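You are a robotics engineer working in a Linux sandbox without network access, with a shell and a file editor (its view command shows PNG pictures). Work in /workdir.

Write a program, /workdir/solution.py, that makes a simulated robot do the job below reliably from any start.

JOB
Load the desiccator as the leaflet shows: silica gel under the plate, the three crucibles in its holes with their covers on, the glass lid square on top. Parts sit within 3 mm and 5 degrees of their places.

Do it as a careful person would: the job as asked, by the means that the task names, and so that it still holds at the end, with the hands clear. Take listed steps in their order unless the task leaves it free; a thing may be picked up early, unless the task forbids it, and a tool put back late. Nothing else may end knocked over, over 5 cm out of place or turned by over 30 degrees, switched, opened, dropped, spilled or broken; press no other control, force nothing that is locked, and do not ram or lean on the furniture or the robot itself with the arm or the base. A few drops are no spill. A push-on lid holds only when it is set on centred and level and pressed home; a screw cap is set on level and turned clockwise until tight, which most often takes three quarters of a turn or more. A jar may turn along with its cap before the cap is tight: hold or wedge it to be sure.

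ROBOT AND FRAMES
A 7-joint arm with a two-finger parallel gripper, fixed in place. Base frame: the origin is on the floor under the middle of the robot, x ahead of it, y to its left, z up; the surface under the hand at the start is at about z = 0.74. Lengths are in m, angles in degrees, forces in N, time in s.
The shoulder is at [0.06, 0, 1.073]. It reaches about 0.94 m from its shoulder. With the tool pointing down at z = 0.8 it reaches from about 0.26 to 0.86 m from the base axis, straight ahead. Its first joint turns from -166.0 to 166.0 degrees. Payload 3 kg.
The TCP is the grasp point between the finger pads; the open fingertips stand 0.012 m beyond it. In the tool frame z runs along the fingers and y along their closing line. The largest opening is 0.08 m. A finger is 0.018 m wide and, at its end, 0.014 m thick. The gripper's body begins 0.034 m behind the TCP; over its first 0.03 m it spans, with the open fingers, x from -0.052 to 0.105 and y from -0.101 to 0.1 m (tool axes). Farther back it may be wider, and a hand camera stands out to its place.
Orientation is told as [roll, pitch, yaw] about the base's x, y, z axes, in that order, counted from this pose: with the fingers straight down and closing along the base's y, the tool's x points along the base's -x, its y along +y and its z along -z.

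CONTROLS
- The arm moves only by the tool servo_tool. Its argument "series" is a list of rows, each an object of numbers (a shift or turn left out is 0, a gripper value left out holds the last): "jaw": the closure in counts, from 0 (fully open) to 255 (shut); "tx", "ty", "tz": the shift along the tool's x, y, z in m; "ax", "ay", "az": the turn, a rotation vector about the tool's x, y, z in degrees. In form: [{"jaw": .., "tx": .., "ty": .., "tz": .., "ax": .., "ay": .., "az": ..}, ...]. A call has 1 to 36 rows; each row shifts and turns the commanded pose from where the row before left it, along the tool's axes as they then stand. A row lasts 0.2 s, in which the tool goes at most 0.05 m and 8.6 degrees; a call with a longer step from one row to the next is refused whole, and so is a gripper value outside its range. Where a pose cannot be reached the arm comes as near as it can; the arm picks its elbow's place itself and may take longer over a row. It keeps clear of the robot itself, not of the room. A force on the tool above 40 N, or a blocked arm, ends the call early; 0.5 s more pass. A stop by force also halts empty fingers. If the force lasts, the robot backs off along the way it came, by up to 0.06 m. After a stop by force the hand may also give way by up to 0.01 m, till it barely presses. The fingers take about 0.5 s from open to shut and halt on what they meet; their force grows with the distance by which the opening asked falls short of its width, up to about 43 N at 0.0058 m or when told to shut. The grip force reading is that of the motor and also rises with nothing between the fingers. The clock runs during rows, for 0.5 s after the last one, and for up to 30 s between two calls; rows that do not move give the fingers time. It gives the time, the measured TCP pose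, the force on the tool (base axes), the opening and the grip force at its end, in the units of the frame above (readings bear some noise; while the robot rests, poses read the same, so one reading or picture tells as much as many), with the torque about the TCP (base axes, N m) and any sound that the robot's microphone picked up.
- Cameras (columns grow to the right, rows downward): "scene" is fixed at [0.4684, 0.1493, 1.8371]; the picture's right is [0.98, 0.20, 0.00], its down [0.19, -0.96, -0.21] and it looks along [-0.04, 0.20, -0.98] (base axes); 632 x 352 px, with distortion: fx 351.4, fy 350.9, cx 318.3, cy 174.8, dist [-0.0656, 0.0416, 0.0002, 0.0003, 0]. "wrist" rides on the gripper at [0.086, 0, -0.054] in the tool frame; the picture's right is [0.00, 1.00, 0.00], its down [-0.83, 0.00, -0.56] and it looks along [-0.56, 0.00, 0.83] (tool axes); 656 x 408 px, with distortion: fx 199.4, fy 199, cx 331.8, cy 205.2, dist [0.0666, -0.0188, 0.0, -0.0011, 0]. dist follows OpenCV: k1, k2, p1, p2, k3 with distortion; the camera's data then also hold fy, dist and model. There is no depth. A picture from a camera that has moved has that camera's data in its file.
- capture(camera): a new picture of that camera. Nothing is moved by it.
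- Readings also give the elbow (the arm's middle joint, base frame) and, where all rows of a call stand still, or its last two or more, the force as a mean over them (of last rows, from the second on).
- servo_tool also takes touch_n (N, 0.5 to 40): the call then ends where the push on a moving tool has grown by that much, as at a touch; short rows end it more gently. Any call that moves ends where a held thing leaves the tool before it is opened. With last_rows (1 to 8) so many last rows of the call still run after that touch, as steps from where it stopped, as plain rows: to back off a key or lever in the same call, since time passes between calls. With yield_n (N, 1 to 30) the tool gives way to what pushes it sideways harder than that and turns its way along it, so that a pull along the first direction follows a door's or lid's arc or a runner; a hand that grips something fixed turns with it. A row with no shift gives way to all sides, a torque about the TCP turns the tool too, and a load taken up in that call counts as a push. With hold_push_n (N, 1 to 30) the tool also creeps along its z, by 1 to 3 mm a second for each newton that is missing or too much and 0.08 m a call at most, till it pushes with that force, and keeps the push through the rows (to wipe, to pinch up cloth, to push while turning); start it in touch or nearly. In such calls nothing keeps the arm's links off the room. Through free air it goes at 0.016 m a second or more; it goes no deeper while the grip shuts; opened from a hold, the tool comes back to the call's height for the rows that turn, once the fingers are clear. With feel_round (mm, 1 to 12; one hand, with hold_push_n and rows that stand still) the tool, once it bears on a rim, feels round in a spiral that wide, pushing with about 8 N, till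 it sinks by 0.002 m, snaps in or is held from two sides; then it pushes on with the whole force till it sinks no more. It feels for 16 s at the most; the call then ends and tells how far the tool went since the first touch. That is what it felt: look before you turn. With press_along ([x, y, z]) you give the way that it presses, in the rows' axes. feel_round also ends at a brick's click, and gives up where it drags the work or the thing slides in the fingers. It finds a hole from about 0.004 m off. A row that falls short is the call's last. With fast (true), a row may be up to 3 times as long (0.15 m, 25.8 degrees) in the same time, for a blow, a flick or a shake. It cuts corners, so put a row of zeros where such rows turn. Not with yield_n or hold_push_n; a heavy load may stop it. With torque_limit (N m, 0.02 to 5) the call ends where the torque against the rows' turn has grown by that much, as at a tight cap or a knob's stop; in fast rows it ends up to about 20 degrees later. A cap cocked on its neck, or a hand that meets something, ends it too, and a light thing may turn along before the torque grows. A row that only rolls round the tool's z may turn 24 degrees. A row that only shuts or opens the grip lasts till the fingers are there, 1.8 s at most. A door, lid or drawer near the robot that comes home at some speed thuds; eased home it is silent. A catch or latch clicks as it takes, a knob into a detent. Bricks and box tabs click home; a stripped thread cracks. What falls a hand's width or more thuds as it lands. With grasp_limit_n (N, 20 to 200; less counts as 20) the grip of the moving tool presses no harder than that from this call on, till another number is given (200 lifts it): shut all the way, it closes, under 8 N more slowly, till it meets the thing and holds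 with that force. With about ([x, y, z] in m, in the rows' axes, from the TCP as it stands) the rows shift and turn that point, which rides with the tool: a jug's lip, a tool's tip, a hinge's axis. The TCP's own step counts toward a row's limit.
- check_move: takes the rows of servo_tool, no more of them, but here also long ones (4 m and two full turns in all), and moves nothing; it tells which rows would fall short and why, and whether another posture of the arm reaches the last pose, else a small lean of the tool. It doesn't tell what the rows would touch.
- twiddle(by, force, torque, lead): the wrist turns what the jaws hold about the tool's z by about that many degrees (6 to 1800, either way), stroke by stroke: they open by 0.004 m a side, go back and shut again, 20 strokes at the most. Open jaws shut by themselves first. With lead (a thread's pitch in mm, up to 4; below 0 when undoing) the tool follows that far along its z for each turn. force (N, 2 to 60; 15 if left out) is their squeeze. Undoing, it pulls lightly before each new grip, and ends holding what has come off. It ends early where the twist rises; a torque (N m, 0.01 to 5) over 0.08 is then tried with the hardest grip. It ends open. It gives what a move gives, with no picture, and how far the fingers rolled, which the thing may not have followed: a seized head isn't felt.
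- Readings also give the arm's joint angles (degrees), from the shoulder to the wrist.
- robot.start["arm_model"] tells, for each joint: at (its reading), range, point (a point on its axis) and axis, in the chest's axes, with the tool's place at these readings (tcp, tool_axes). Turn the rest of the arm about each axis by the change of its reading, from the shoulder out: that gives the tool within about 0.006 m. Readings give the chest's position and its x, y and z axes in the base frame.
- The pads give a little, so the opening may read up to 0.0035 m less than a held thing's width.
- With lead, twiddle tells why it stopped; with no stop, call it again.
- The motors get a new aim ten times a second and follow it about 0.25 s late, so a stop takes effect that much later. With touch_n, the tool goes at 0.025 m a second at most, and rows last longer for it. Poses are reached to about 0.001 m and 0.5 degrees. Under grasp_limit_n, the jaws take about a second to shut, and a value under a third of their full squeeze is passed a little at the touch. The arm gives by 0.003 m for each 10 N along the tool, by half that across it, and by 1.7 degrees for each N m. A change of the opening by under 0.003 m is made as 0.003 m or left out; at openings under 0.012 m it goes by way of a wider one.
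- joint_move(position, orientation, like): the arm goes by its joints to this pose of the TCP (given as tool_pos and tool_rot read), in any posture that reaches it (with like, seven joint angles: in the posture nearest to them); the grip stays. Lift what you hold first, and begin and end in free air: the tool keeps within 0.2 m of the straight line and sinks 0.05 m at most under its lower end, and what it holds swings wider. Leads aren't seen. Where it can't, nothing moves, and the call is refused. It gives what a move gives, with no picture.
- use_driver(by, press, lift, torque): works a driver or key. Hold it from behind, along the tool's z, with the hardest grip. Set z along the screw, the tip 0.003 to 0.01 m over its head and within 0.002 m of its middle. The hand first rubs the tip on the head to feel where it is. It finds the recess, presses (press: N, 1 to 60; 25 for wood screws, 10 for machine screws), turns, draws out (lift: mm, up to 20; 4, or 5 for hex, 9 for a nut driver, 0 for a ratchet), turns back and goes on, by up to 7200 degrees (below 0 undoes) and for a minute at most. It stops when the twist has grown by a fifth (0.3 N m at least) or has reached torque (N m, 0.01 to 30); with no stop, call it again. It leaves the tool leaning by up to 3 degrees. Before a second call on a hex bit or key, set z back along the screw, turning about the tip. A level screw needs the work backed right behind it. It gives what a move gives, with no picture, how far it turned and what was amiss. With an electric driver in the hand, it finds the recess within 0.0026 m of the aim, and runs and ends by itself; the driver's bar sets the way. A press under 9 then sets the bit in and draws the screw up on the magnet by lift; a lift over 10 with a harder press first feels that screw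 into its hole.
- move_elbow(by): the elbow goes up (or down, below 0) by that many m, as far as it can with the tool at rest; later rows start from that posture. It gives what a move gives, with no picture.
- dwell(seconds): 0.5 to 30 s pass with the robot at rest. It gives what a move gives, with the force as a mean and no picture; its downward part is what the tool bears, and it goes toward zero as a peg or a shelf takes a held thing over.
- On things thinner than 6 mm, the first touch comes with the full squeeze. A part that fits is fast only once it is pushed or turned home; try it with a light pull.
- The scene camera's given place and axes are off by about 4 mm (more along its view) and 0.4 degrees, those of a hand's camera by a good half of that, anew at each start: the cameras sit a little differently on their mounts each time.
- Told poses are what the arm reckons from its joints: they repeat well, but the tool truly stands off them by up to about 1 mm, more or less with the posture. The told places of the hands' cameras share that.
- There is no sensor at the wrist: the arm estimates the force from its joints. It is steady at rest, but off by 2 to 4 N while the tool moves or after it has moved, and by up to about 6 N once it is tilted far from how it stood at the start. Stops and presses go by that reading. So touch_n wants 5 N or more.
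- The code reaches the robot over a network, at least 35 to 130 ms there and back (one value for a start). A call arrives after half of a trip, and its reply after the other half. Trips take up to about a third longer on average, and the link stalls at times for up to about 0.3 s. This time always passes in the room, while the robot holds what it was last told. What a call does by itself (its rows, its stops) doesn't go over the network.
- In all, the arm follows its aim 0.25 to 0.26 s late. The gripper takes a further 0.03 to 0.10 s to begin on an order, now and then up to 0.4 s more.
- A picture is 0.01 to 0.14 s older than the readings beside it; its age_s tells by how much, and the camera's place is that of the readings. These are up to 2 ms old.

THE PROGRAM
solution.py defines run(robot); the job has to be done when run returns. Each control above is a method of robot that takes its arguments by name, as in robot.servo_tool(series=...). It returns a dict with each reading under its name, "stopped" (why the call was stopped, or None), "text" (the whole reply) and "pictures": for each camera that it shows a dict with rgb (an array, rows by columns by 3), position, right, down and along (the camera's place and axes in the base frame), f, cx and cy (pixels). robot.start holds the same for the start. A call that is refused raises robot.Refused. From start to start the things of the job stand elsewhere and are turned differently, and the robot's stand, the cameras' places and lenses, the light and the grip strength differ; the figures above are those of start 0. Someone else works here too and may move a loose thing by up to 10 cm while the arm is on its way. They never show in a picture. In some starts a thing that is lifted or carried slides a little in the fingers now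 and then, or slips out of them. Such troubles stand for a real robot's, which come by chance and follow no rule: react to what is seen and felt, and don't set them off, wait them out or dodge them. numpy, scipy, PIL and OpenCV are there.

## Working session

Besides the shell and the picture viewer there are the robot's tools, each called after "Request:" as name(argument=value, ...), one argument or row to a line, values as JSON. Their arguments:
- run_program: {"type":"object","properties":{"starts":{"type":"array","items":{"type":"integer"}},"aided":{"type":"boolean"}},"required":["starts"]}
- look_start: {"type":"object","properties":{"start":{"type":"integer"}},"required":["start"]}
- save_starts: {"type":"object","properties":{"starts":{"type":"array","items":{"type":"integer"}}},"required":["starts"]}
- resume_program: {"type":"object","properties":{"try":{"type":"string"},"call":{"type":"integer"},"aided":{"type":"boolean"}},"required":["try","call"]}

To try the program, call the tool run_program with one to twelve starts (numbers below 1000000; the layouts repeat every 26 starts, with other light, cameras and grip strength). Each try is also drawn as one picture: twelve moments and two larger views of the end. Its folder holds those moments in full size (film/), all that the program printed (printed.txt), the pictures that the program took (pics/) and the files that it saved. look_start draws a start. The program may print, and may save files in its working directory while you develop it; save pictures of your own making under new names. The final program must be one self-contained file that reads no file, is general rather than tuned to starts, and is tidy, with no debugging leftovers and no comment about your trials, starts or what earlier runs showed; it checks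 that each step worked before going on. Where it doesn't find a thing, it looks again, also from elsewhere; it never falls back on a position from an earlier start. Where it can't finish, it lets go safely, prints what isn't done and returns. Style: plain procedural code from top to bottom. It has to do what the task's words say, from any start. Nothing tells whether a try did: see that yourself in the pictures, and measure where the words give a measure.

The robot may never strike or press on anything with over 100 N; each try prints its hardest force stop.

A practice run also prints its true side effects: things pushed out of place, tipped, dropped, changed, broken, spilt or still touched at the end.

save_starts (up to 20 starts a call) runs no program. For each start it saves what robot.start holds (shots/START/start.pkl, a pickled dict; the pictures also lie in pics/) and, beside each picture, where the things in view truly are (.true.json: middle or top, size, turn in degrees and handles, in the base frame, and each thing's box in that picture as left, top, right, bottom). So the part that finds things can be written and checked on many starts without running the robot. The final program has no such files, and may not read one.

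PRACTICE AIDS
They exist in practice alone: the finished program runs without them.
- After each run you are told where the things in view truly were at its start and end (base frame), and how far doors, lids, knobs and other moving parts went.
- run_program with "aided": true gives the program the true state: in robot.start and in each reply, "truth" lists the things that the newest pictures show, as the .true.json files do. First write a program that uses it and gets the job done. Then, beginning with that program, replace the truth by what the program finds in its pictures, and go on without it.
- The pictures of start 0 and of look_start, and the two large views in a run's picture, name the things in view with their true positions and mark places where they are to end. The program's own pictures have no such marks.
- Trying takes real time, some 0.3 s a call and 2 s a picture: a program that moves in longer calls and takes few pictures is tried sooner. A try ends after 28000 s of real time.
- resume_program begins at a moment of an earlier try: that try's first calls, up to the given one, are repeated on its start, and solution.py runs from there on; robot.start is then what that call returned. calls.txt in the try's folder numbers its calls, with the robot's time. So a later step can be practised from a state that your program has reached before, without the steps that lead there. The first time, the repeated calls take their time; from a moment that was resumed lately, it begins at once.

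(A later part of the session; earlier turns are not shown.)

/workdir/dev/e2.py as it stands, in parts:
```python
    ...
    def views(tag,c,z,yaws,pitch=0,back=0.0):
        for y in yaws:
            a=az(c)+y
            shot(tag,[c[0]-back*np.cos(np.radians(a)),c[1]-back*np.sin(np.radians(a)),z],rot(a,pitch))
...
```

```bash
cd /workdir; cat > dev/a_head.py <<'E'
"""Load a desiccator: silica gel can, plate, three crucibles, their covers, glass lid."""
import cv2
import numpy as np
from scipy.optimize import least_squares
from scipy.spatial.transform import Rotation

# ---------------------------------------------------------------- dimensions (m)
# A part's frame has its origin in the middle of its foot, with z along its axis.

TABLE = 0.74
TRAY_FLOOR = 0.004
TRAY_RIM = 0.010
BOWL_FLOOR = 0.007
BOWL_LEDGE = 0.047
BOWL_RIM = 0.086
BOWL_INSIDE = 0.0755
PLATE_TOP = 0.006
HOLE_RADIUS = 0.0146
HOLE_OFFSET = 0.039
CRUCIBLE_SINK = 0.0146      # how far a crucible's foot lies under the plate's top
COVER_SINK = 0.006          # how far a cover's plug reaches into its crucible

# Upright cylinders (radius, bottom, top) that enclose each part.
SOLIDS = {
    "bowl": [(0.090, 0.0, 0.086)],
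    "can": [(0.028, 0.0, 0.030)],
    "plate": [(0.073, 0.0, 0.006), (0.0075, 0.0, 0.052)],
    "crucible": [(0.020, 0.0, 0.040)],
    "cover": [(0.022, 0.0, 0.009), (0.006, 0.0, 0.022)],
    "lid": [(0.090, 0.0, 0.007), (0.078, 0.0, 0.025), (0.058, 0.0, 0.042), (0.035, 0.0, 0.050),
            (0.017, 0.0, 0.078)],
}

# Height of the TCP over the part's foot, width there, opening to come with, to let go with, squeeze.
GRIPS = {
    "can": dict(height=0.034, width=0.056, opening=0.078, release=0.066, force=200),
    "plate": dict(height=0.044, width=0.015, opening=0.050, release=0.035, force=200),
    "crucible": dict(height=0.042, width=0.040, opening=0.056, release=0.047, force=25),
    "cover": dict(height=0.0235, width=0.012, opening=0.034, release=0.022, force=25),
    "lid": dict(height=0.071, width=0.034, opening=0.070, release=0.055, force=200),
}

UP = np.array([0.0, 0.0, 1.0])
TOOL_DOWN = np.diag([-1.0, 1.0, -1.0])
FULL_OPENING = 0.08
ARM_SPAN = 0.7165           # usable distance from the shoulder to the wrist
WRIST_BACK, WRIST_ASIDE = 0.207, 0.088
SWIVEL_RANGE = (-105.0, 195.0)

state = {}

E
cat > dev/b_motion.py <<'E'

# ---------------------------------------------------------------- moving the arm

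def turn(vector):
    return Rotation.from_rotvec(vector).as_matrix()


def direction(degrees):
    return np.array([np.cos(np.radians(degrees)), np.sin(np.radians(degrees)), 0.0])


def bearing(point):
    """Direction from the shoulder to a point, in degrees."""
    offset = np.asarray(point)[:2] - state["shoulder"][:2]
    return np.degrees(np.arctan2(offset[1], offset[0]))


def tool_axes(point, swivel=0.0, lean=0.0):
    """Tool axes at a point. With swivel 0 the camera is on the robot's side of the fingers;
    with a positive lean the fingers point away from the camera's side."""
    angles = [0.0, -lean, bearing(point) + swivel]
    return Rotation.from_euler("xyz", angles, degrees=True).as_matrix() @ TOOL_DOWN


def swivel_of(point, axes):
    heading = np.degrees(np.arctan2(axes[1, 1], axes[0, 1])) - 90.0
    return (heading - bearing(point) + 135.0) % 360.0 - 135.0


def reachable(point, axes):
    along = axes[:, 2]
    flange = point - WRIST_BACK * along - state["shoulder"]
    depth = flange @ along
    aside = np.linalg.norm(flange - depth * along) - WRIST_ASIDE
    return 0.25 < np.hypot(depth, aside) < ARM_SPAN


def take_reading(reply):
    state["reply"] = reply
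    state["point"] = np.array(reply["tool_pos"], float)
    state["axes"] = Rotation.from_euler("xyz", reply["tool_rot"], degrees=True).as_matrix() @ TOOL_DOWN
    state["width"] = reply["grip_width"]


def rows_to(start, start_axes, goal, goal_axes, step):
    """Rows along a straight line; the wrist swivels the way that its last joint allows."""
    first, last = swivel_of(start, start_axes), swivel_of(goal, goal_axes)
    sweep = np.radians(last - first + bearing(goal) - bearing(start))
    rest = Rotation.from_matrix(start_axes.T @ turn(-sweep * UP) @ goal_axes).as_rotvec()
    count = int(np.ceil(max(np.linalg.norm(goal - start) / step, 1e-6,
                            np.degrees(np.hypot(sweep, np.linalg.norm(rest))) / 7.0)))
    rows, axes = [], start_axes
    for k in range(1, count + 1):
        following = turn(sweep * k / count * UP) @ start_axes @ turn(rest * k / count)
        shift = axes.T @ (goal - start) / count
        angles = np.degrees(Rotation.from_matrix(axes.T @ following).as_rotvec())
        rows.append(dict(zip(("tx", "ty", "tz", "ax", "ay", "az"), map(float, [*shift, *angles]))))
        axes = following
    return rows


def move(goal, axes=None, step=0.03, touch=None, opening=None):
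    """Move the TCP in a straight line. Returns False if the move was stopped on its way."""
    goal = np.asarray(goal, float)
    axes = state["axes"] if axes is None else axes
    rows = rows_to(state["point"], state["axes"], goal, axes, step) + [{"tz": 0.0}]
    if opening is not None:
        rows[0]["jaw"] = jaw_counts(opening)
    options = {} if touch is None else {"touch_n": touch}
    for first in range(0, len(rows), 36):
        take_reading(state["robot"].servo_tool(series=rows[first:first + 36], **options))
        if state["reply"]["stopped"]:
            return False
    return True


def jaw_counts(opening):
    return int(round(255 * (1.0 - np.clip(opening / FULL_OPENING, 0.0, 1.0))))


def set_jaws(opening, force=200):
    rows = [{"jaw": jaw_counts(opening)}, {"tz": 0.0}]
    take_reading(state["robot"].servo_tool(series=rows, grasp_limit_n=force))


def rise(height, step=0.03):
    """Go up to a height, drawing in towards the robot where the arm would be too short."""
    goal = np.array([*state["point"][:2], max(height, state["point"][2])])
    for _ in range(10):
        if reachable(goal, state["axes"]):
            break
        goal -= 0.002 * direction(bearing(goal))
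    return goal[2] < state["point"][2] + 0.001 or move(goal, step=step)


def travel(goal, axes, height, opening=None, step=0.03):
    """Go up to a clear height, across, and down to the goal."""
    over = np.array([*goal[:2], max(height, goal[2])])
    done = rise(height, step) and move(over, axes, step, opening=opening)
    return done and (over[2] < goal[2] + 0.001 or move(goal, axes, step))


# ---------------------------------------------------------------- choosing a grip

def box_points(xs, ys, zs):
    spans = [np.linspace(a, b, 2 + int(abs(b - a) / 0.008)) for a, b in (xs, ys, zs)]
    return np.stack(np.meshgrid(*spans), -1).reshape(-1, 3)


def hand_points(opening):
    """Points that fill the fingers, the hand's body and its camera, in the tool frame."""
    half = opening / 2
    boxes = [((-0.021, 0.021), (-0.102, 0.102), (-0.040, -0.034)),
             ((-0.030, 0.030), (-0.102, 0.102), (-0.064, -0.060)),
             ((-0.052, -0.045), (-0.022, 0.022), (-0.052, -0.044)),
             ((0.070, 0.105), (-0.022, 0.022), (-0.060, -0.050))]
    for side in (-1, 1):
        boxes.append(((-0.009, 0.009), (side * half, side * (half + 0.014)), (-0.006, 0.012)))
        boxes.append(((-0.010, 0.010), (side * half, side * (half + 0.020)), (-0.020, -0.014)))
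        boxes.append(((-0.010, 0.010), (side * half, side * (half + 0.026)), (-0.034, -0.028)))
    return np.vstack([box_points(*box) for box in boxes])


def clearance(points, others):
    """Least distance from points to the table and to the other parts."""
    least = points[:, 2].min() - TABLE - TRAY_RIM + 0.004
    for other in others:
        apart = np.linalg.norm(points[:, :2] - other["foot"][:2], axis=1)
        above = points[:, 2] - other["foot"][2]
        for radius, _, top in SOLIDS[other["kind"]]:
            aside = apart - radius
            if other["kind"] == "bowl":
                aside = np.maximum(aside, BOWL_INSIDE - apart)
            gaps = np.hypot(np.maximum(aside, 0), np.maximum(above - top, 0))
            least = min(least, gaps.min())
    return least


def best_swivel(point, lean, opening, others, preferred=0.0):
    """The best (cost, swivel) at which the hand can stand at a point, or None."""
    hand = hand_points(opening)
    choices = []
    for swivel in np.arange(SWIVEL_RANGE[0], SWIVEL_RANGE[1] + 1, 7.5):
        axes = tool_axes(point, swivel, lean)
        if reachable(point, axes):
            gap = clearance(point + hand @ axes.T, others)
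            if gap > 0.002:
                choices.append((0.03 / min(gap, 0.015) - 2.0 + abs(swivel - preferred) / 60.0, swivel))
    return min(choices, default=None)

E
cat > dev/aid1.py <<'E'
import pickle
REC=[]
def snap(tag,cam='wrist'):
    r=state['robot'].capture(camera=cam)
    REC.append(dict(tag=tag,pic=r['pictures'][cam],r={k:v for k,v in state['reply'].items() if k!='pictures'},truth=r['truth']))
    return r['truth']
def kind(x): return x['name'].split()[-1]
def mk(x):
    k=kind(x); return dict(kind=k,foot=np.array(x['centre'])-UP*x['size'][2]/2,yaw=x['yaw'],tilt=x['tilt'])
def relook(part,tag):
    c=[mk(x) for x in snap(tag) if kind(x)==part['kind']]
    if not c: print('   not seen',tag); return 0
    b=min(c,key=lambda q:np.linalg.norm(q['foot']-part['foot'])); d=np.linalg.norm(b['foot']-part['foot'])
    if d>0.003: print('   MOVED',tag,part['foot'],b['foot'],b['tilt'])
    part.update(b); return d
def held(part,tag):
    c=[mk(x) for x in snap(tag) if kind(x)==part['kind']]
    if not c: print('   not seen',tag); return None
    b=min(c,key=lambda q:np.linalg.norm(q['foot']-state['point']))
    off=b['foot']-state['point']
    r=state['reply']
    print('  ',tag,'held',np.round(off*1000),'tilt',b['tilt'],'w',r['grip_width'],r['grip_force'],'F',r['force'],r['stopped'],r.get('sound',''),'t',r['t'])
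    part.update(b)
    return off
def carry(part,goalf,parts,tag,can=False):
    g=GRIPS[part['kind']]; others=[p for p in parts if p is not part]
    for attempt in range(3):
        plan=[]
        for lean in (0,5,10,15,-10,-15,-20,-25,-30,-35,-40):
            h=g['height']-(0.012 if part['kind']=='can' and not can else 0)
            a=best_swivel(part['foot']+UP*h,lean,g['opening'],others,0 if lean>=0 else 180)
            b=best_swivel(goalf()+UP*(h+(0.018 if can else 0)),lean,g['release'],others,0 if lean>=0 else 180)
            if a and b: plan.append((a[0]+b[0]+abs(lean)/3,lean,a[1],b[1]))
        if not plan: print('no plan',tag); return False
        _,lean,s1,s2=min(plan); print(tag,'plan',lean,s1,s2)
        p=part['foot']+UP*h; A=tool_axes(p,s1,lean)
        travel(p+UP*0.05,A,0.90,g['opening'])
        if relook(part,tag+' hover')>0.01: continue
        p=part['foot']+UP*h
        ok=move(p,A,0.005,touch=7)
        if relook(part,tag+' down')>0.004 or not ok: print('   stop',state['reply']['stopped']); continue
        set_jaws(0,g['force']); held(part,tag+' shut')
        move(state['point']+UP*0.03,step=0.015); held(part,tag+' lifted')
        goal=goalf(); B=tool_axes(goal,s2,lean)
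        top=TABLE+0.112+h+(0.0 if part['kind']!='lid' else 0.01)
        ok=travel(np.array([*goal[:2],top]),B,top); off=held(part,tag+' over')
        if state['width']<0.005 or off is None or np.linalg.norm(off)>0.1: print('LOST'); continue
        goal=goalf()
        mid=max(goal[2]+0.02,TABLE+0.092 if part['kind']=='plate' else 0)
        move(np.array([*goal[:2],mid])-off,B,0.015); off=held(part,tag+' near')
        end=goal-off-UP*0.003
        if can: end[2]=TABLE+BOWL_RIM+0.034+0.0015
        ok=move(end,B,0.003,touch=6); held(part,tag+' set')
        set_jaws(g['release']); rise(state['point'][2]+0.05,0.015); relook(part,tag+' after')
        print('   result',np.round((part['foot']-goal)*1000),part['tilt'],part['yaw'])
        return True
def run(robot):
    state['robot']=robot; take_reading(robot.start); state['shoulder']=np.array([0.06,0,1.073])
    try: job(robot)
    finally: pickle.dump(REC,open('views.pkl','wb'))
def job(robot):
    REC.append(dict(tag='scene',pic=robot.start['pictures']['scene'],truth=robot.start['truth']))
    parts=[]
    def add(tr):
        for x in tr:
            if kind(x) in SOLIDS and not any(p['kind']==kind(x) and np.linalg.norm(p['foot']-mk(x)['foot'])<0.02 for p in parts): parts.append(mk(x))
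            if kind(x)=='leaflet': print(x)
    add(robot.start['truth'])
    for az in (-10,25,60):
        p=state['shoulder']*[1,1,0]+0.56*direction(az)+UP*1.08
        move(p,tool_axes(p,0,-10)); add(snap('survey'))
    P=lambda k:[p for p in parts if p['kind']==k]
    plate,bowl,can,lid=P('plate')[0],P('bowl')[0],P('can')[0],P('lid')[0]
    for sw,z,back in ((0,0.17,0.06),(-90,0.12,-0.02),(0,0.085,0),(90,0.12,0.02),(180,0.11,-0.03)):
        p=plate['foot']+UP*z; p=p-back*direction(bearing(p)+sw); travel(p,tool_axes(p,sw),0.84); relook(plate,'calib')
    p=bowl['foot']+UP*0.17; travel(p,tool_axes(p),0.91); relook(bowl,'bowl')
    p=can['foot']+UP*0.034
    if not best_swivel(p,0,0.078,[q for q in parts if q is not can]):
        spot=bowl['foot']-0.2*direction(bearing(bowl['foot'])+20)
        carry(can,lambda:spot,parts,'stage')
    carry(can,lambda:bowl['foot']+UP*BOWL_FLOOR,parts,'can',True)
    carry(plate,lambda:bowl['foot']+UP*BOWL_LEDGE,parts,'plate')
    for k,c in enumerate(P('crucible')):
        carry(c,lambda:plate['foot']+HOLE_OFFSET*direction(plate['yaw']+90+120*k)+UP*(PLATE_TOP-CRUCIBLE_SINK),parts,'crucible%d'%k)
    for k,c in enumerate(P('cover')):
        carry(c,lambda:P('crucible')[k]['foot']+UP*(0.04-COVER_SINK),parts,'cover%d'%k)
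    carry(lid,lambda:bowl['foot']+UP*BOWL_RIM,parts,'lid')
    snap('end')
E
cat dev/a_head.py dev/b_motion.py dev/aid1.py > solution.py
```

```text
(no output)
```

Request:
run_program(
  starts=[0],
  aided=true,
)

```text
start 0: the program ran to its end; ended at 248 s after 200 calls; force stops 0; side effects: none; picture: runs/007_start0/film.png
truly, at the start (base frame, m): desiccator bowl middle [0.516, 0.454, 0.783], turned -26.0 degrees; silica gel can middle [0.808, 0.092, 0.755], turned -9.0 degrees; porcelain plate middle [0.262, 0.552, 0.77], turned -21.0 degrees; crucible middle [0.655, 0.345, 0.764], turned -45.0 degrees; crucible cover middle [0.55, 0.224, 0.753], turned -169.0 degrees; crucible middle [0.706, 0.294, 0.764], turned -45.0 degrees; crucible cover middle [0.646, 0.235, 0.755], turned -45.0 degrees; crucible middle [0.757, 0.243, 0.764], turned -45.0 degrees; crucible cover middle [0.699, 0.182, 0.755], turned -45.0 degrees; desiccator lid middle [0.389, 0.699, 0.783], turned -41.0 degrees; desiccator tray middle [0.331, 0.632, 0.745], turned -41.0 degrees
truly, at the end (base frame, m): desiccator bowl middle [0.516, 0.454, 0.783], turned -26.0 degrees; porcelain plate middle [0.515, 0.453, 0.812], turned -46.0 degrees; crucible cover middle [0.543, 0.48, 0.819], turned -149.0 degrees; crucible cover middle [0.478, 0.464, 0.819], turned -19.0 degrees; crucible cover middle [0.524, 0.416, 0.819], turned -19.0 degrees; desiccator lid middle [0.517, 0.454, 0.865], turned -61.0 degrees; desiccator tray middle [0.331, 0.632, 0.745], turned -41.0 degrees; desiccator leaflet middle [0.725, 0.691, 0.873], turned -44.0 degrees; crucible tray middle [0.7, 0.241, 0.745], turned -45.0 degrees
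67.6
   cover0 lifted held [  1.   1. -23.] tilt 7 w 0.0117 22.8 F [0.3, 0.5, -0.6] None  t 169.1
   cover0 over held [  1.   2. -23.] tilt 8 w 0.0117 22.7 F [0.3, -0.2, -1.0] None  t 173.1
   cover0 near held [  0.   1. -24.] tilt 8 w 0.0117 23.1 F [0.2, 0.3, -0.8] None  t 174.3
   cover0 set held [ -0.   1. -24.] tilt 2 w 0.0117 23.3 F [-0.9, 0.3, -1.1] stopped in row 9: the force on the tool changed by as much as was asked; the commanded pose now lies on the row's line, as far along as the tool got  t 176.8
   result [ 0.  0. -0.] 2 -149.0
cover1 plan 0 0.0 0.0
   cover1 shut held [ -0.   0. -23.] tilt 0 w 0.0117 24.3 F [-0.8, -0.3, 0.2] None  t 189.9
   cover1 lifted held [ -0.   0. -24.] tilt 0 w 0.0117 23.9 F [0.3, -0.6, -0.9] None  t 191.4
   cover1 over held [ -1.   0. -24.] tilt 1 w 0.0117 24.5 F [-0.7, -0.6, -0.1] None  t 195.6
   cover1 near held [ -1.   1. -23.] tilt 0 w 0.0117 23.7 F [0.3, 0.5, 0.2] None  t 196.8
   cover1 set held [ -0.   1. -23.] tilt 0 w 0.0117 24.3 F [-0.7, 1.8, 0.1] stopped in row 9: the force on the tool changed by as much as was asked; the commanded pose now lies on the row's line, as far along as the tool got  t 199.4
   result [ 1.  0. -0.] 0 -19.0
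cover2 plan 0 0.0 0.0
   cover2 shut held [ -0.   1. -23.] tilt 1 w 0.0117 22.9 F [0.3, 0.8, 0.3] None  t 213.3
   cover2 lifted held [ -1.   1. -23.] tilt 1 w 0.0117 21.9 F [0.5, 0.0, -1.1] None  t 214.8
   cover2 over held [ -0.  -0. -23.] tilt 1 w 0.0117 22.5 F [-0.2, 0.9, -1.1] None  t 219.0
   cover2 near held [ -0.  -1. -24.] tilt 1 w 0.0117 23.2 F [-1.1, -0.3, -1.0] None  t 220.2
   cover2 set held [ -1.   0. -23.] tilt 1 w 0.0117 22.3 F [0.0, -0.1, 0.0] stopped in row 9: the force on the tool changed by as much as was asked; the commanded pose now lies on the row's line, as far along as the tool got  t 222.8
   result [ 0.  1. -0.] 1 -19.0
lid plan 0 0.0 0.0
   lid shut held [  0.   1. -72.] tilt 0 w 0.0336 43.0 F [-0.3, 0.0, -1.0] None  t 235.6
   lid lifted held [ -0.   1. -72.] tilt 0 w 0.0336 43.2 F [-0.5, -0.4, -5.0] None  t 237.1
   lid over held [  0.   1. -72.] tilt 0 w 0.0336 43.2 F [-1.0, 0.0, -4.3] None  t 241.3
   lid near held [ -0.   0. -72.] tilt 1 w 0.0336 42.3 F [0.1, 1.3, -4.2] None  t 242.5
   lid set held [  0.   1. -72.] tilt 0 w 0.0336 43.2 F [-0.1, 1.1, -4.2] stopped in row 9: the force on the tool changed by as much as was asked; the commanded pose now lies on the row's line, as far along as the tool got  t 245.0
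   result [1. 0. 0.] 0 -61.0
```

```bash
cd /workdir; head -48 runs/007_start0/printed.txt | sed 's/: the force on the tool.*got//' | cut -c1-220
cat > dev/sheet.py <<'E'
import sys,pickle,cv2,numpy as np
D=pickle.load(open(sys.argv[1]+'/views.pkl','rb'))
ims=[]
for t in sys.argv[2:]:
    t,_,n=t.partition('#')
    o=D[int(t)] if t.isdigit() else [o for o in D if o['tag']==t][int(n or 0)]
    im=o['pic']['rgb'][20:390,136:526,::-1].copy(); cv2.putText(im,t+' '+o['tag'] if t.isdigit() else t,(4,14),0,0.5,(0,0,255)); ims.append(im)
while len(ims)%4: ims.append(ims[0]*0)
cv2.imwrite('view/a.png',np.vstack([np.hstack(ims[k:k+4]) for k in range(0,len(ims),4)]))
E
python3 dev/sheet.py runs/007_start0 'can lifted' 'can near' 'can after' 'plate lifted' 'plate near' 'plate after' 'crucible1 lifted' 'crucible1 near' 'cover1 over' 'cover1 near' 'lid over' 'lid after'
```

```text
can plan 0 0.0 0.0
   can shut held [  1.   1. -34.] tilt 0 w 0.0546 42.6 F [-0.8, -0.6, 0.8] None  t 48.4
   can lifted held [  1.   1. -34.] tilt 0 w 0.0546 43.5 F [0.2, 0.7, -0.6] None  t 49.9
   can over held [  0.   1. -33.] tilt 0 w 0.0546 43.0 F [0.3, 0.5, -1.0] None  t 55.3
   can near held [  1.   1. -33.] tilt 0 w 0.0546 42.9 F [0.5, 0.4, -0.2] None  t 57.3
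   can set held [  0.   1. -34.] tilt 1 w 0.0546 42.4 F [-1.2, 1.0, -1.2] None  t 62.4
   MOVED can after [0.515 0.453 0.828] [0.515 0.453 0.746] 0
   result [-1. -1. -1.] 0 29.0
plate plan 0 0.0 0.0
   plate shut held [ -1.   1. -45.] tilt 0 w 0.0138 42.8 F [0.3, 1.2, 1.0] None  t 74.0
   plate lifted held [  1.   0. -45.] tilt 0 w 0.0138 42.6 F [-0.2, 0.6, -2.5] None  t 75.4
   plate over held [ -1.   0. -45.] tilt 0 w 0.0138 42.5 F [-0.6, -1.2, -2.8] None  t 79.7
   plate near held [  1.   1. -45.] tilt 0 w 0.0138 42.6 F [-0.9, 0.0, -1.8] None  t 80.9
   plate set held [  0.   1. -45.] tilt 0 w 0.0138 43.4 F [0.9, 0.2, 1.9] None  t 85.1
   result [-1. -1. -1.] 0 -46.0
crucible0 plan 0 -22.5 0.0
   crucible0 shut held [  0.   1. -42.] tilt 1 w 0.0384 23.5 F [-0.5, -0.2, 0.3] None  t 97.9
   crucible0 lifted held [  0.   1. -42.] tilt 1 w 0.0384 24.0 F [0.5, 0.8, -0.8] None  t 99.4
   crucible0 over held [ -1.   1. -42.] tilt 0 w 0.0384 23.8 F [-0.2, 1.2, -0.2] None  t 102.9
   crucible0 near held [  0.   1. -43.] tilt 1 w 0.0384 23.7 F [-0.6, 0.7, -0.3] None  t 104.6
   crucible0 set held [ -1.   1. -42.] tilt 1 w 0.0384 23.2 F [0.0, 0.3, -0.3] None  t 107.0
   result [-0. -0. -3.] 1 -8.0
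crucible1 plan 0 -15.0 -60.0
   crucible1 shut held [  0.   0. -42.] tilt 0 w 0.0384 22.4 F [0.2, 0.6, -0.1] None  t 120.2
   crucible1 lifted held [  0.   0. -42.] tilt 0 w 0.0384 22.2 F [-1.1, 1.4, -1.7] None  t 121.6
   crucible1 over held [ -1.   0. -42.] tilt 0 w 0.0384 22.7 F [-0.2, 0.0, -1.1] None  t 125.8
   crucible1 near held [  0.   1. -42.] tilt 1 w 0.0384 21.9 F [0.7, -0.2, -0.9] None  t 127.5
   crucible1 set held [ -0.   1. -41.] tilt 0 w 0.0384 21.8 F [0.1, 0.4, -0.6] None  t 129.9
   result [-1.  0. -3.] 0 -66.0
crucible2 plan 0 0.0 60.0
   crucible2 shut held [  0.  -0. -43.] tilt 1 w 0.0387 22.1 F [0.9, 1.0, 1.7] None  t 143.6
   crucible2 lifted held [  0.   0. -43.] tilt 1 w 0.0387 22.3 F [-0.9, -0.5, -1.8] None  t 145.0
   crucible2 over held [ -0.   1. -43.] tilt 1 w 0.0387 22.4 F [0.1, 1.0, -1.1] None  t 149.6
   crucible2 near held [  0.   1. -44.] tilt 1 w 0.0387 22.3 F [-0.1, 0.2, -0.8] None  t 151.3
   crucible2 set held [ -0.   0. -43.] tilt 1 w 0.0387 22.0 F [-1.2, -0.3, 1.1] None  t 153.7
   result [-0. -0. -3.] 1 38.0
cover0 plan 0 0.0 0.0
   cover0 shut held [  1.   1. -24.] tilt 8 w 0.0117 22.9 F [-0.8, 1.9, -0.9] None  t 167.6
   cover0 lifted held [  1.   1. -23.] tilt 7 w 0.0117 22.8 F [0.3, 0.5, -0.6] None  t 169.1
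   cover0 over held [  1.   2. -23.] tilt 8 w 0.0117 22.7 F [0.3, -0.2, -1.0] None  t 173.1
   cover0 near held [  0.   1. -24.] tilt 8 w 0.0117 23.1 F [0.2, 0.3, -0.8] None  t 174.3
   cover0 set held [ -0.   1. -24.] tilt 2 w 0.0117 23.3 F [-0.9, 0.3, -1.1] stopped in row 9  t 176.8
   result [ 0.  0. -0.] 2 -149.0
cover1 plan 0 0.0 0.0
   cover1 shut held [ -0.   0. -23.] tilt 0 w 0.0117 24.3 F [-0.8, -0.3, 0.2] None  t 189.9
   cover1 lifted held [ -0.   0. -24.] tilt 0 w 0.0117 23.9 F [0.3, -0.6, -0.9] None  t 191.4
   cover1 over held [ -1.   0. -24.] tilt 1 w 0.0117 24.5 F [-0.7, -0.6, -0.1] None  t 195.6
   cover1 near held [ -1.   1. -23.] tilt 0 w 0.0117 23.7 F [0.3, 0.5, 0.2] None  t 196.8
```

View /workdir/view/a.png

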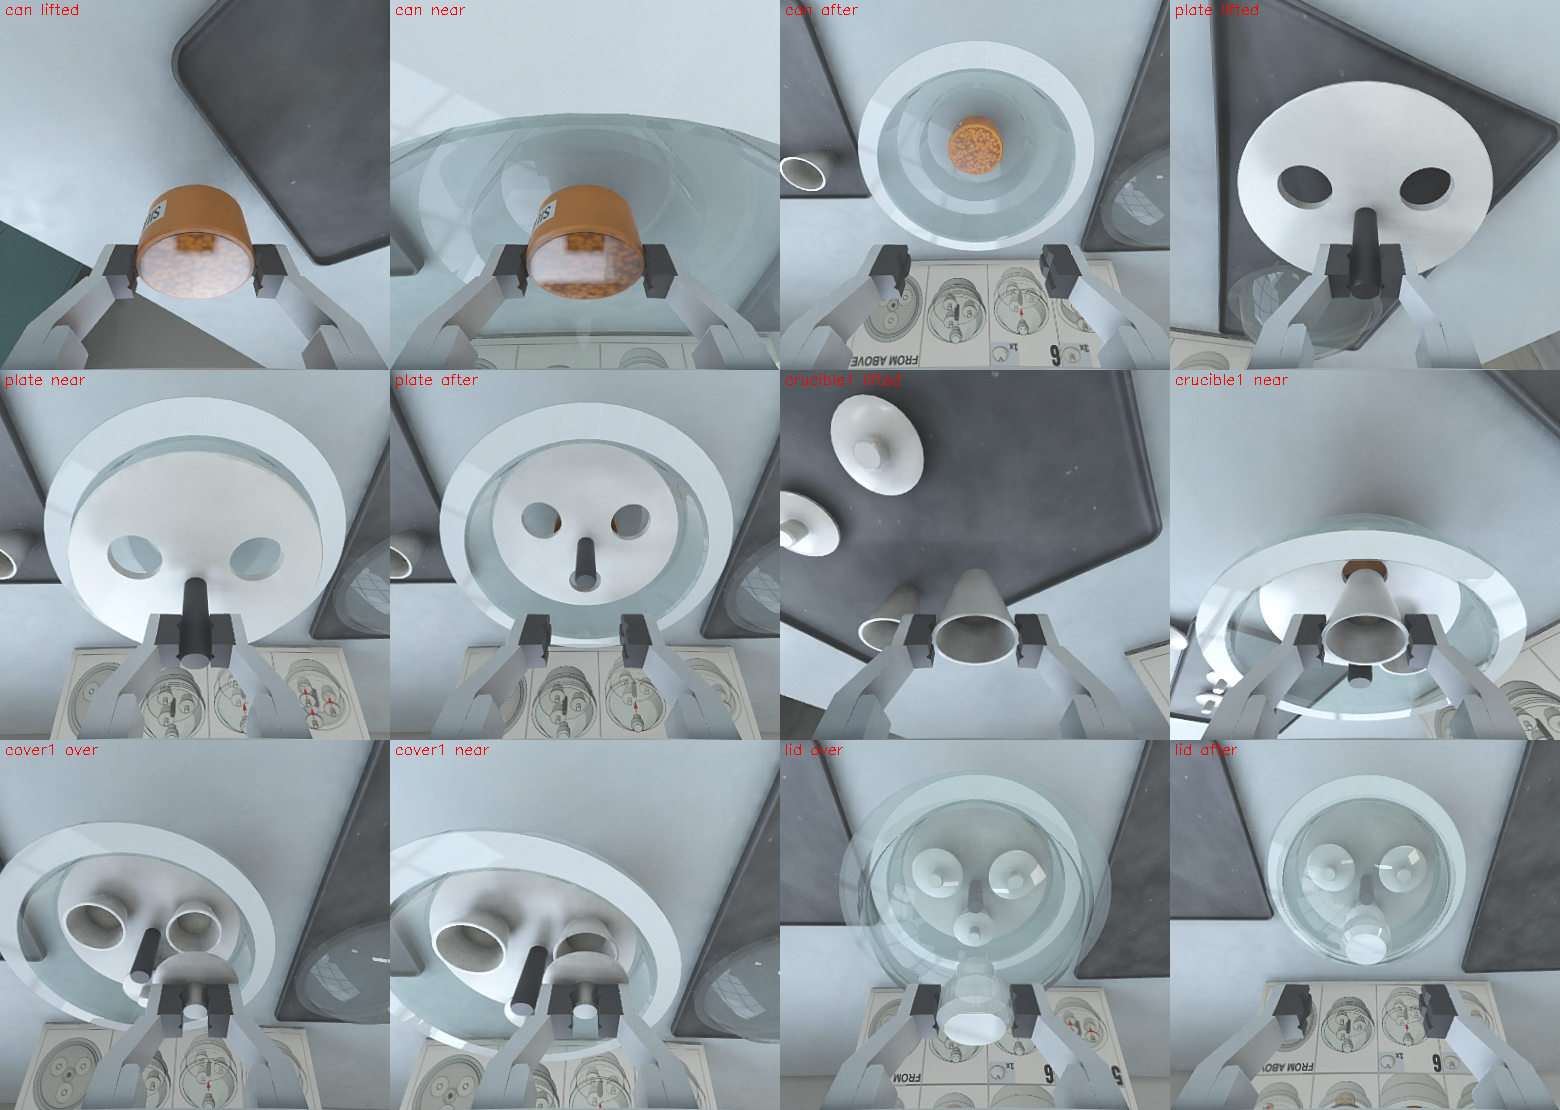

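```bash
cd /workdir; sed -i 's/^BOWL_FLOOR = .*/BOWL_FLOOR = 0.006/; s/^BOWL_LEDGE = .*/BOWL_LEDGE = 0.046/; s/^CRUCIBLE_SINK = 0.0146 /CRUCIBLE_SINK = 0.018  /' dev/a_head.py
python3 - <<'E'
s=open('dev/aid1.py').read()
s=s.replace("REC=[]\n","REC=[]\nLOG=open('log.txt','w')\ndef print(*a): LOG.write(' '.join(map(str,a)).replace(': the force on the tool changed by as much as was asked; the commanded pose now lies on the row\\'s line, as far along as the tool got','')+'\\n'); LOG.flush()\n")
s=s.replace("spot=bowl['foot']-0.2*direction(bearing(bowl['foot'])+20)","cr=sorted(P('crucible'),key=lambda q:bearing(q['foot'])); cv=min(P('cover'),key=lambda q:np.linalg.norm(q['foot']-cr[0]['foot'])); spot=cv['foot']+1.15*(cr[0]['foot']-cr[1]['foot'])")
s=s.replace("r['stopped'],r.get('sound','')","r['stopped'],[l for l in r['text'].split('\\n') if 'sound' in l or 'hear' in l]")
s=s.replace("for k,c in enumerate(P('crucible')):","for k,c in enumerate(P('crucible')[:3]):").replace("for k,c in enumerate(P('cover')):","for k,c in enumerate(P('cover')[:3]):")
s=s.replace("    snap('end')","    snap('end'); snap('end','scene')")
open('dev/aid1.py','w').write(s)
E
cat dev/a_head.py dev/b_motion.py dev/aid1.py > solution.py
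```

```text
(no output)
```

Request:
run_program(
  starts=[3,8,23,11,14,7,21,15,19,10],
  aided=true,
)

```text
start 3: the program ran to its end; ended at 257 s after 221 calls; force stops 0; side effects: none; picture: runs/008_start3/film.png
truly, at the start (base frame, m): desiccator bowl middle [0.62, 0.345, 0.783], turned -47.0 degrees; silica gel can middle [0.859, 0.028, 0.759], turned 44.0 degrees; porcelain plate middle [0.337, 0.458, 0.77], turned -34.0 degrees; crucible middle [0.761, 0.239, 0.764], turned -45.0 degrees; crucible cover middle [0.69, 0.085, 0.753], turned 139.0 degrees; crucible middle [0.812, 0.188, 0.764], turned -45.0 degrees; crucible cover middle [0.752, 0.129, 0.755], turned -45.0 degrees; crucible middle [0.863, 0.137, 0.764], turned -45.0 degrees; crucible cover middle [0.805, 0.076, 0.755], turned -45.0 degrees; desiccator lid middle [0.494, 0.572, 0.783], turned -54.0 degrees; crucible tray middle [0.806, 0.134, 0.745], turned -45.0 degrees
truly, at the end (base frame, m): desiccator bowl middle [0.62, 0.346, 0.783], turned -47.0 degrees; porcelain plate middle [0.62, 0.347, 0.827], turned -59.0 degrees; crucible cover middle [0.586, 0.365, 0.834], turned -21.0 degrees; crucible cover middle [0.621, 0.309, 0.834], turned -15.0 degrees; desiccator lid middle [0.62, 0.345, 0.865], turned -75.0 degrees; desiccator leaflet middle [0.82, 0.578, 0.873], turned -44.0 degrees; desiccator tray middle [0.423, 0.52, 0.745], turned -54.0 degrees; crucible tray middle [0.806, 0.134, 0.745], turned -45.0 degrees

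start 8: the program ran to its end; ended at 224 s after 182 calls; force stops 0; side effects: none; picture: runs/008_start8/film.png
truly, at the start (base frame, m): desiccator bowl middle [0.575, 0.575, 0.783], turned -59.0 degrees; silica gel can middle [0.91, 0.244, 0.755], turned -96.0 degrees; porcelain plate middle [0.289, 0.663, 0.77], turned -28.0 degrees; crucible middle [0.69, 0.451, 0.764], turned -45.0 degrees; crucible cover middle [0.606, 0.363, 0.755], turned 102.0 degrees; crucible middle [0.741, 0.4, 0.764], turned -45.0 degrees; crucible cover middle [0.682, 0.341, 0.755], turned -45.0 degrees; crucible middle [0.792, 0.349, 0.764], turned -45.0 degrees; crucible cover middle [0.734, 0.288, 0.755], turned -45.0 degrees; desiccator lid middle [0.432, 0.794, 0.783], turned -48.0 degrees
truly, at the end (base frame, m): desiccator bowl middle [0.575, 0.575, 0.783], turned -59.0 degrees; silica gel can middle [0.91, 0.244, 0.755], turned -96.0 degrees; porcelain plate middle [0.575, 0.576, 0.812], turned -51.0 degrees; crucible cover middle [0.605, 0.6, 0.819], turned 116.0 degrees; crucible cover middle [0.539, 0.59, 0.819], turned -16.0 degrees; crucible cover middle [0.581, 0.538, 0.819], turned -22.0 degrees; desiccator lid middle [0.576, 0.576, 0.865], turned -65.0 degrees; desiccator leaflet middle [0.792, 0.68, 0.873], turned -43.0 degrees; desiccator tray middle [0.367, 0.734, 0.745], turned -48.0 degrees; crucible tray middle [0.735, 0.346, 0.745], turned -45.0 degrees

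start 23: the program ran to its end; ended at 235 s after 194 calls; force stops 0; side effects: none; picture: runs/008_start23/film.png
truly, at the start (base frame, m): desiccator bowl middle [0.528, 0.324, 0.783], turned -50.0 degrees; silica gel can middle [0.938, -0.006, 0.755], turned 117.0 degrees; porcelain plate middle [0.299, 0.409, 0.77], turned -20.0 degrees; crucible middle [0.725, 0.204, 0.764], turned -45.0 degrees; crucible cover middle [0.605, 0.085, 0.751], turned -164.0 degrees; crucible middle [0.776, 0.153, 0.764], turned -45.0 degrees; crucible cover middle [0.717, 0.093, 0.755], turned -45.0 degrees; crucible middle [0.827, 0.102, 0.764], turned -45.0 degrees; crucible cover middle [0.769, 0.041, 0.755], turned -45.0 degrees; desiccator lid middle [0.424, 0.558, 0.783], turned -40.0 degrees; desiccator tray middle [0.367, 0.491, 0.745], turned -40.0 degrees
truly, at the end (base frame, m): desiccator bowl middle [0.528, 0.324, 0.783], turned -50.0 degrees; silica gel can middle [0.938, -0.006, 0.755], turned 117.0 degrees; porcelain plate middle [0.528, 0.325, 0.812], turned -45.0 degrees; crucible middle [0.556, 0.352, 0.794], turned -13.0 degrees; crucible cover middle [0.556, 0.353, 0.819], turned -138.0 degrees; crucible cover middle [0.491, 0.334, 0.819], turned -15.0 degrees; crucible cover middle [0.538, 0.287, 0.819], turned -29.0 degrees; desiccator lid middle [0.528, 0.324, 0.865], turned -63.0 degrees; desiccator tray middle [0.367, 0.491, 0.745], turned -40.0 degrees; desiccator leaflet middle [0.808, 0.506, 0.873], turned -48.0 degrees; crucible tray middle [0.771, 0.099, 0.745], turned -45.0 degrees

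start 11: the program ran to its end; ended at 266 s after 220 calls; force stops 0; side effects: none; picture: runs/008_start11/film.png
truly, at the start (base frame, m): desiccator bowl middle [0.708, -0.081, 0.783], turned -110.0 degrees; silica gel can middle [0.699, -0.483, 0.759], turned -93.0 degrees; porcelain plate middle [0.611, 0.197, 0.77], turned -69.0 degrees; crucible middle [0.753, -0.276, 0.764], turned -93.0 degrees; crucible cover middle [0.669, -0.269, 0.755], turned -93.0 degrees; crucible middle [0.749, -0.348, 0.764], turned -93.0 degrees; crucible cover middle [0.665, -0.343, 0.755], turned -93.0 degrees; crucible middle [0.745, -0.42, 0.764], turned -93.0 degrees; crucible cover middle [0.661, -0.417, 0.755], turned -93.0 degrees; desiccator lid middle [0.805, 0.2, 0.783], turned -89.0 degrees; crucible tray middle [0.705, -0.379, 0.745], turned -93.0 degrees
truly, at the end (base frame, m): desiccator bowl middle [0.708, -0.081, 0.783], turned -110.0 degrees; porcelain plate middle [0.708, -0.08, 0.812], turned -96.0 degrees; crucible middle [0.747, -0.084, 0.794], turned -64.0 degrees; crucible cover middle [0.748, -0.084, 0.819], turned -46.0 degrees; crucible cover middle [0.692, -0.045, 0.819], turned -67.0 degrees; crucible cover middle [0.685, -0.112, 0.821], turned -69.0 degrees; desiccator lid middle [0.708, -0.081, 0.865], turned -111.0 degrees; desiccator leaflet middle [1.033, -0.138, 0.873], turned -85.0 degrees; desiccator tray middle [0.717, 0.199, 0.745], turned -89.0 degrees; crucible tray middle [0.705, -0.379, 0.745], turned -93.0 degrees

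start 14: the program ran to its end; ended at 262 s after 201 calls; force stops 0; side effects: none; picture: runs/008_start14/film.png
truly, at the start (base frame, m): desiccator bowl middle [0.431, 0.479, 0.783], turned -42.0 degrees; silica gel can middle [0.764, 0.106, 0.755], turned 138.0 degrees; porcelain plate middle [0.177, 0.566, 0.77], turned -27.0 degrees; crucible middle [0.584, 0.345, 0.764], turned -45.0 degrees; crucible cover middle [0.366, 0.329, 0.751], turned -125.0 degrees; crucible middle [0.635, 0.294, 0.764], turned -45.0 degrees; crucible cover middle [0.576, 0.235, 0.755], turned -45.0 degrees; crucible middle [0.686, 0.243, 0.764], turned -45.0 degrees; crucible cover middle [0.628, 0.182, 0.755], turned -45.0 degrees; desiccator lid middle [0.319, 0.698, 0.783], turned -47.0 degrees; crucible tray middle [0.629, 0.24, 0.745], turned -45.0 degrees
truly, at the end (base frame, m): desiccator bowl middle [0.431, 0.479, 0.783], turned -42.0 degrees; porcelain plate middle [0.432, 0.478, 0.812], turned -53.0 degrees; crucible middle [0.463, 0.502, 0.794], turned -20.0 degrees; crucible cover middle [0.464, 0.502, 0.819], turned -121.0 degrees; crucible cover middle [0.396, 0.493, 0.819], turned -14.0 degrees; crucible cover middle [0.437, 0.44, 0.819], turned -13.0 degrees; desiccator lid middle [0.432, 0.478, 0.865], turned -64.0 degrees; desiccator tray middle [0.255, 0.638, 0.745], turned -47.0 degrees; desiccator leaflet middle [0.659, 0.682, 0.873], turned -43.0 degrees; crucible tray middle [0.629, 0.24, 0.745], turned -45.0 degrees

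start 7: the program ran to its end; ended at 271 s after 221 calls; force stops 0; side effects: none; picture: runs/008_start7/film.png
truly, at the start (base frame, m): desiccator bowl middle [0.62, 0.458, 0.783], turned -48.0 degrees; silica gel can middle [0.883, 0.062, 0.755], turned 136.0 degrees; porcelain plate middle [0.338, 0.55, 0.77], turned -27.0 degrees; crucible middle [0.725, 0.345, 0.764], turned -45.0 degrees; crucible cover middle [0.56, 0.301, 0.751], turned 126.0 degrees; crucible middle [0.776, 0.294, 0.764], turned -45.0 degrees; crucible cover middle [0.717, 0.235, 0.755], turned -45.0 degrees; crucible middle [0.827, 0.243, 0.764], turned -45.0 degrees; crucible cover middle [0.769, 0.182, 0.755], turned -45.0 degrees; desiccator lid middle [0.481, 0.681, 0.783], turned -47.0 degrees
truly, at the end (base frame, m): desiccator bowl middle [0.62, 0.458, 0.783], turned -48.0 degrees; porcelain plate middle [0.619, 0.458, 0.827], turned -51.0 degrees; crucible middle [0.649, 0.483, 0.809], turned 6.0 degrees; crucible cover middle [0.649, 0.48, 0.834], turned 135.0 degrees; crucible middle [0.583, 0.473, 0.809], turned -69.0 degrees; crucible cover middle [0.585, 0.472, 0.834], turned -30.0 degrees; crucible middle [0.625, 0.42, 0.809], turned 26.0 degrees; crucible cover middle [0.626, 0.422, 0.834], turned -16.0 degrees; desiccator lid middle [0.62, 0.458, 0.865], turned -67.0 degrees; desiccator leaflet middle [0.84, 0.562, 0.873], turned -45.0 degrees; desiccator tray middle [0.416, 0.621, 0.745], turned -47.0 degrees; crucible tray middle [0.771, 0.24, 0.745], turned -45.0 degrees

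start 21: the program ran to its end; ended at 231 s after 188 calls; force stops 0; side effects: none; picture: runs/008_start21/film.png
truly, at the start (base frame, m): desiccator bowl middle [0.58, 0.487, 0.783], turned -48.0 degrees; silica gel can middle [0.918, 0.086, 0.755], turned -164.0 degrees; porcelain plate middle [0.332, 0.544, 0.77], turned -23.0 degrees; crucible middle [0.725, 0.345, 0.764], turned -45.0 degrees; crucible cover middle [0.638, 0.208, 0.753], turned -15.0 degrees; crucible middle [0.776, 0.294, 0.764], turned -45.0 degrees; crucible cover middle [0.717, 0.235, 0.755], turned -45.0 degrees; crucible middle [0.827, 0.243, 0.764], turned -45.0 degrees; crucible cover middle [0.769, 0.182, 0.755], turned -45.0 degrees; desiccator lid middle [0.464, 0.686, 0.783], turned -43.0 degrees
truly, at the end (base frame, m): desiccator bowl middle [0.58, 0.487, 0.783], turned -48.0 degrees; silica gel can middle [0.918, 0.086, 0.755], turned -164.0 degrees; porcelain plate middle [0.58, 0.488, 0.812], turned -43.0 degrees; crucible cover middle [0.607, 0.515, 0.819], turned 4.0 degrees; crucible cover middle [0.543, 0.497, 0.819], turned -18.0 degrees; crucible cover middle [0.591, 0.451, 0.819], turned -12.0 degrees; desiccator lid middle [0.58, 0.487, 0.865], turned -59.0 degrees; desiccator tray middle [0.404, 0.622, 0.745], turned -43.0 degrees; desiccator leaflet middle [0.819, 0.664, 0.873], turned -41.0 degrees; crucible tray middle [0.771, 0.24, 0.745], turned -45.0 degrees

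start 15: the program ran to its end; ended at 293 s after 233 calls; force stops 0; side effects: none; picture: runs/008_start15/film.png
truly, at the start (base frame, m): desiccator bowl middle [0.479, 0.416, 0.783], turned -50.0 degrees; silica gel can middle [0.864, 0.037, 0.755], turned 99.0 degrees; porcelain plate middle [0.26, 0.539, 0.77], turned -24.0 degrees; crucible middle [0.69, 0.31, 0.764], turned -45.0 degrees; crucible cover middle [0.588, 0.183, 0.753], turned 108.0 degrees; crucible middle [0.741, 0.259, 0.764], turned -45.0 degrees; crucible cover middle [0.682, 0.199, 0.755], turned -45.0 degrees; crucible middle [0.792, 0.208, 0.764], turned -45.0 degrees; crucible cover middle [0.734, 0.147, 0.755], turned -45.0 degrees; desiccator lid middle [0.394, 0.679, 0.783], turned -44.0 degrees
truly, at the end (base frame, m): desiccator bowl middle [0.479, 0.417, 0.783], turned -50.0 degrees; porcelain plate middle [0.472, 0.418, 0.825], turned -48.0 degrees; crucible cover middle [0.499, 0.442, 0.836], turned 134.0 degrees; crucible cover middle [0.438, 0.428, 0.826], turned -30.0 degrees; crucible cover middle [0.484, 0.379, 0.836], turned -15.0 degrees; desiccator lid middle [0.48, 0.416, 0.865], turned -58.0 degrees; desiccator tray middle [0.333, 0.615, 0.745], turned -44.0 degrees; crucible tray middle [0.735, 0.205, 0.745], turned -45.0 degrees; desiccator leaflet middle [0.82, 0.588, 0.873], turned -55.0 degrees

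start 19: the program ran to its end; ended at 263 s after 201 calls; force stops 0; side effects: none; picture: runs/008_start19/film.png
truly, at the start (base frame, m): desiccator bowl middle [0.539, 0.466, 0.783], turned -56.0 degrees; silica gel can middle [0.775, 0.036, 0.755], turned 0.0 degrees; porcelain plate middle [0.219, 0.577, 0.77], turned -27.0 degrees; crucible middle [0.655, 0.345, 0.764], turned -45.0 degrees; crucible cover middle [0.573, 0.194, 0.751], turned 137.0 degrees; crucible middle [0.706, 0.294, 0.764], turned -45.0 degrees; crucible cover middle [0.646, 0.235, 0.755], turned -45.0 degrees; crucible middle [0.757, 0.243, 0.764], turned -45.0 degrees; crucible cover middle [0.699, 0.182, 0.755], turned -45.0 degrees; desiccator lid middle [0.362, 0.708, 0.783], turned -47.0 degrees; crucible tray middle [0.7, 0.24, 0.745], turned -45.0 degrees
truly, at the end (base frame, m): desiccator bowl middle [0.539, 0.466, 0.783], turned -56.0 degrees; porcelain plate middle [0.539, 0.466, 0.812], turned -58.0 degrees; crucible middle [0.572, 0.487, 0.794], turned -107.0 degrees; crucible cover middle [0.573, 0.487, 0.819], turned 164.0 degrees; crucible cover middle [0.506, 0.484, 0.819], turned -12.0 degrees; crucible cover middle [0.541, 0.427, 0.819], turned -19.0 degrees; desiccator lid middle [0.54, 0.466, 0.865], turned -70.0 degrees; desiccator leaflet middle [0.764, 0.581, 0.873], turned -42.0 degrees; crucible tray middle [0.7, 0.24, 0.745], turned -45.0 degrees; desiccator tray middle [0.297, 0.648, 0.745], turned -47.0 degrees

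start 10: the program ran to its end; ended at 277 s after 219 calls; force stops 0; side effects: none; picture: runs/008_start10/film.png
truly, at the start (base frame, m): desiccator bowl middle [0.614, 0.349, 0.783], turned -48.0 degrees; silica gel can middle [0.869, -0.064, 0.755], turned -75.0 degrees; porcelain plate middle [0.348, 0.423, 0.77], turned -26.0 degrees; crucible middle [0.767, 0.221, 0.764], turned -48.0 degrees; crucible cover middle [0.669, 0.147, 0.755], turned 69.0 degrees; crucible middle [0.815, 0.168, 0.764], turned -48.0 degrees; crucible cover middle [0.753, 0.112, 0.755], turned -48.0 degrees; crucible middle [0.863, 0.114, 0.764], turned -48.0 degrees; crucible cover middle [0.802, 0.056, 0.755], turned -48.0 degrees; desiccator lid middle [0.486, 0.559, 0.783], turned -46.0 degrees; desiccator tray middle [0.423, 0.497, 0.745], turned -46.0 degrees
truly, at the end (base frame, m): desiccator bowl middle [0.614, 0.349, 0.783], turned -48.0 degrees; porcelain plate middle [0.612, 0.35, 0.812], turned -49.0 degrees; crucible middle [0.641, 0.376, 0.795], turned -16.0 degrees; crucible cover middle [0.642, 0.38, 0.819], turned 86.0 degrees; crucible middle [0.579, 0.36, 0.803], turned -71.0 degrees; crucible cover middle [0.59, 0.352, 0.829], turned -26.0 degrees; crucible cover middle [0.618, 0.31, 0.82], turned -75.0 degrees; desiccator lid middle [0.614, 0.349, 0.865], turned -66.0 degrees; desiccator leaflet middle [0.864, 0.461, 0.873], turned -44.0 degrees; desiccator tray middle [0.423, 0.497, 0.745], turned -46.0 degrees; crucible tray middle [0.807, 0.113, 0.745], turned -48.0 degrees
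```

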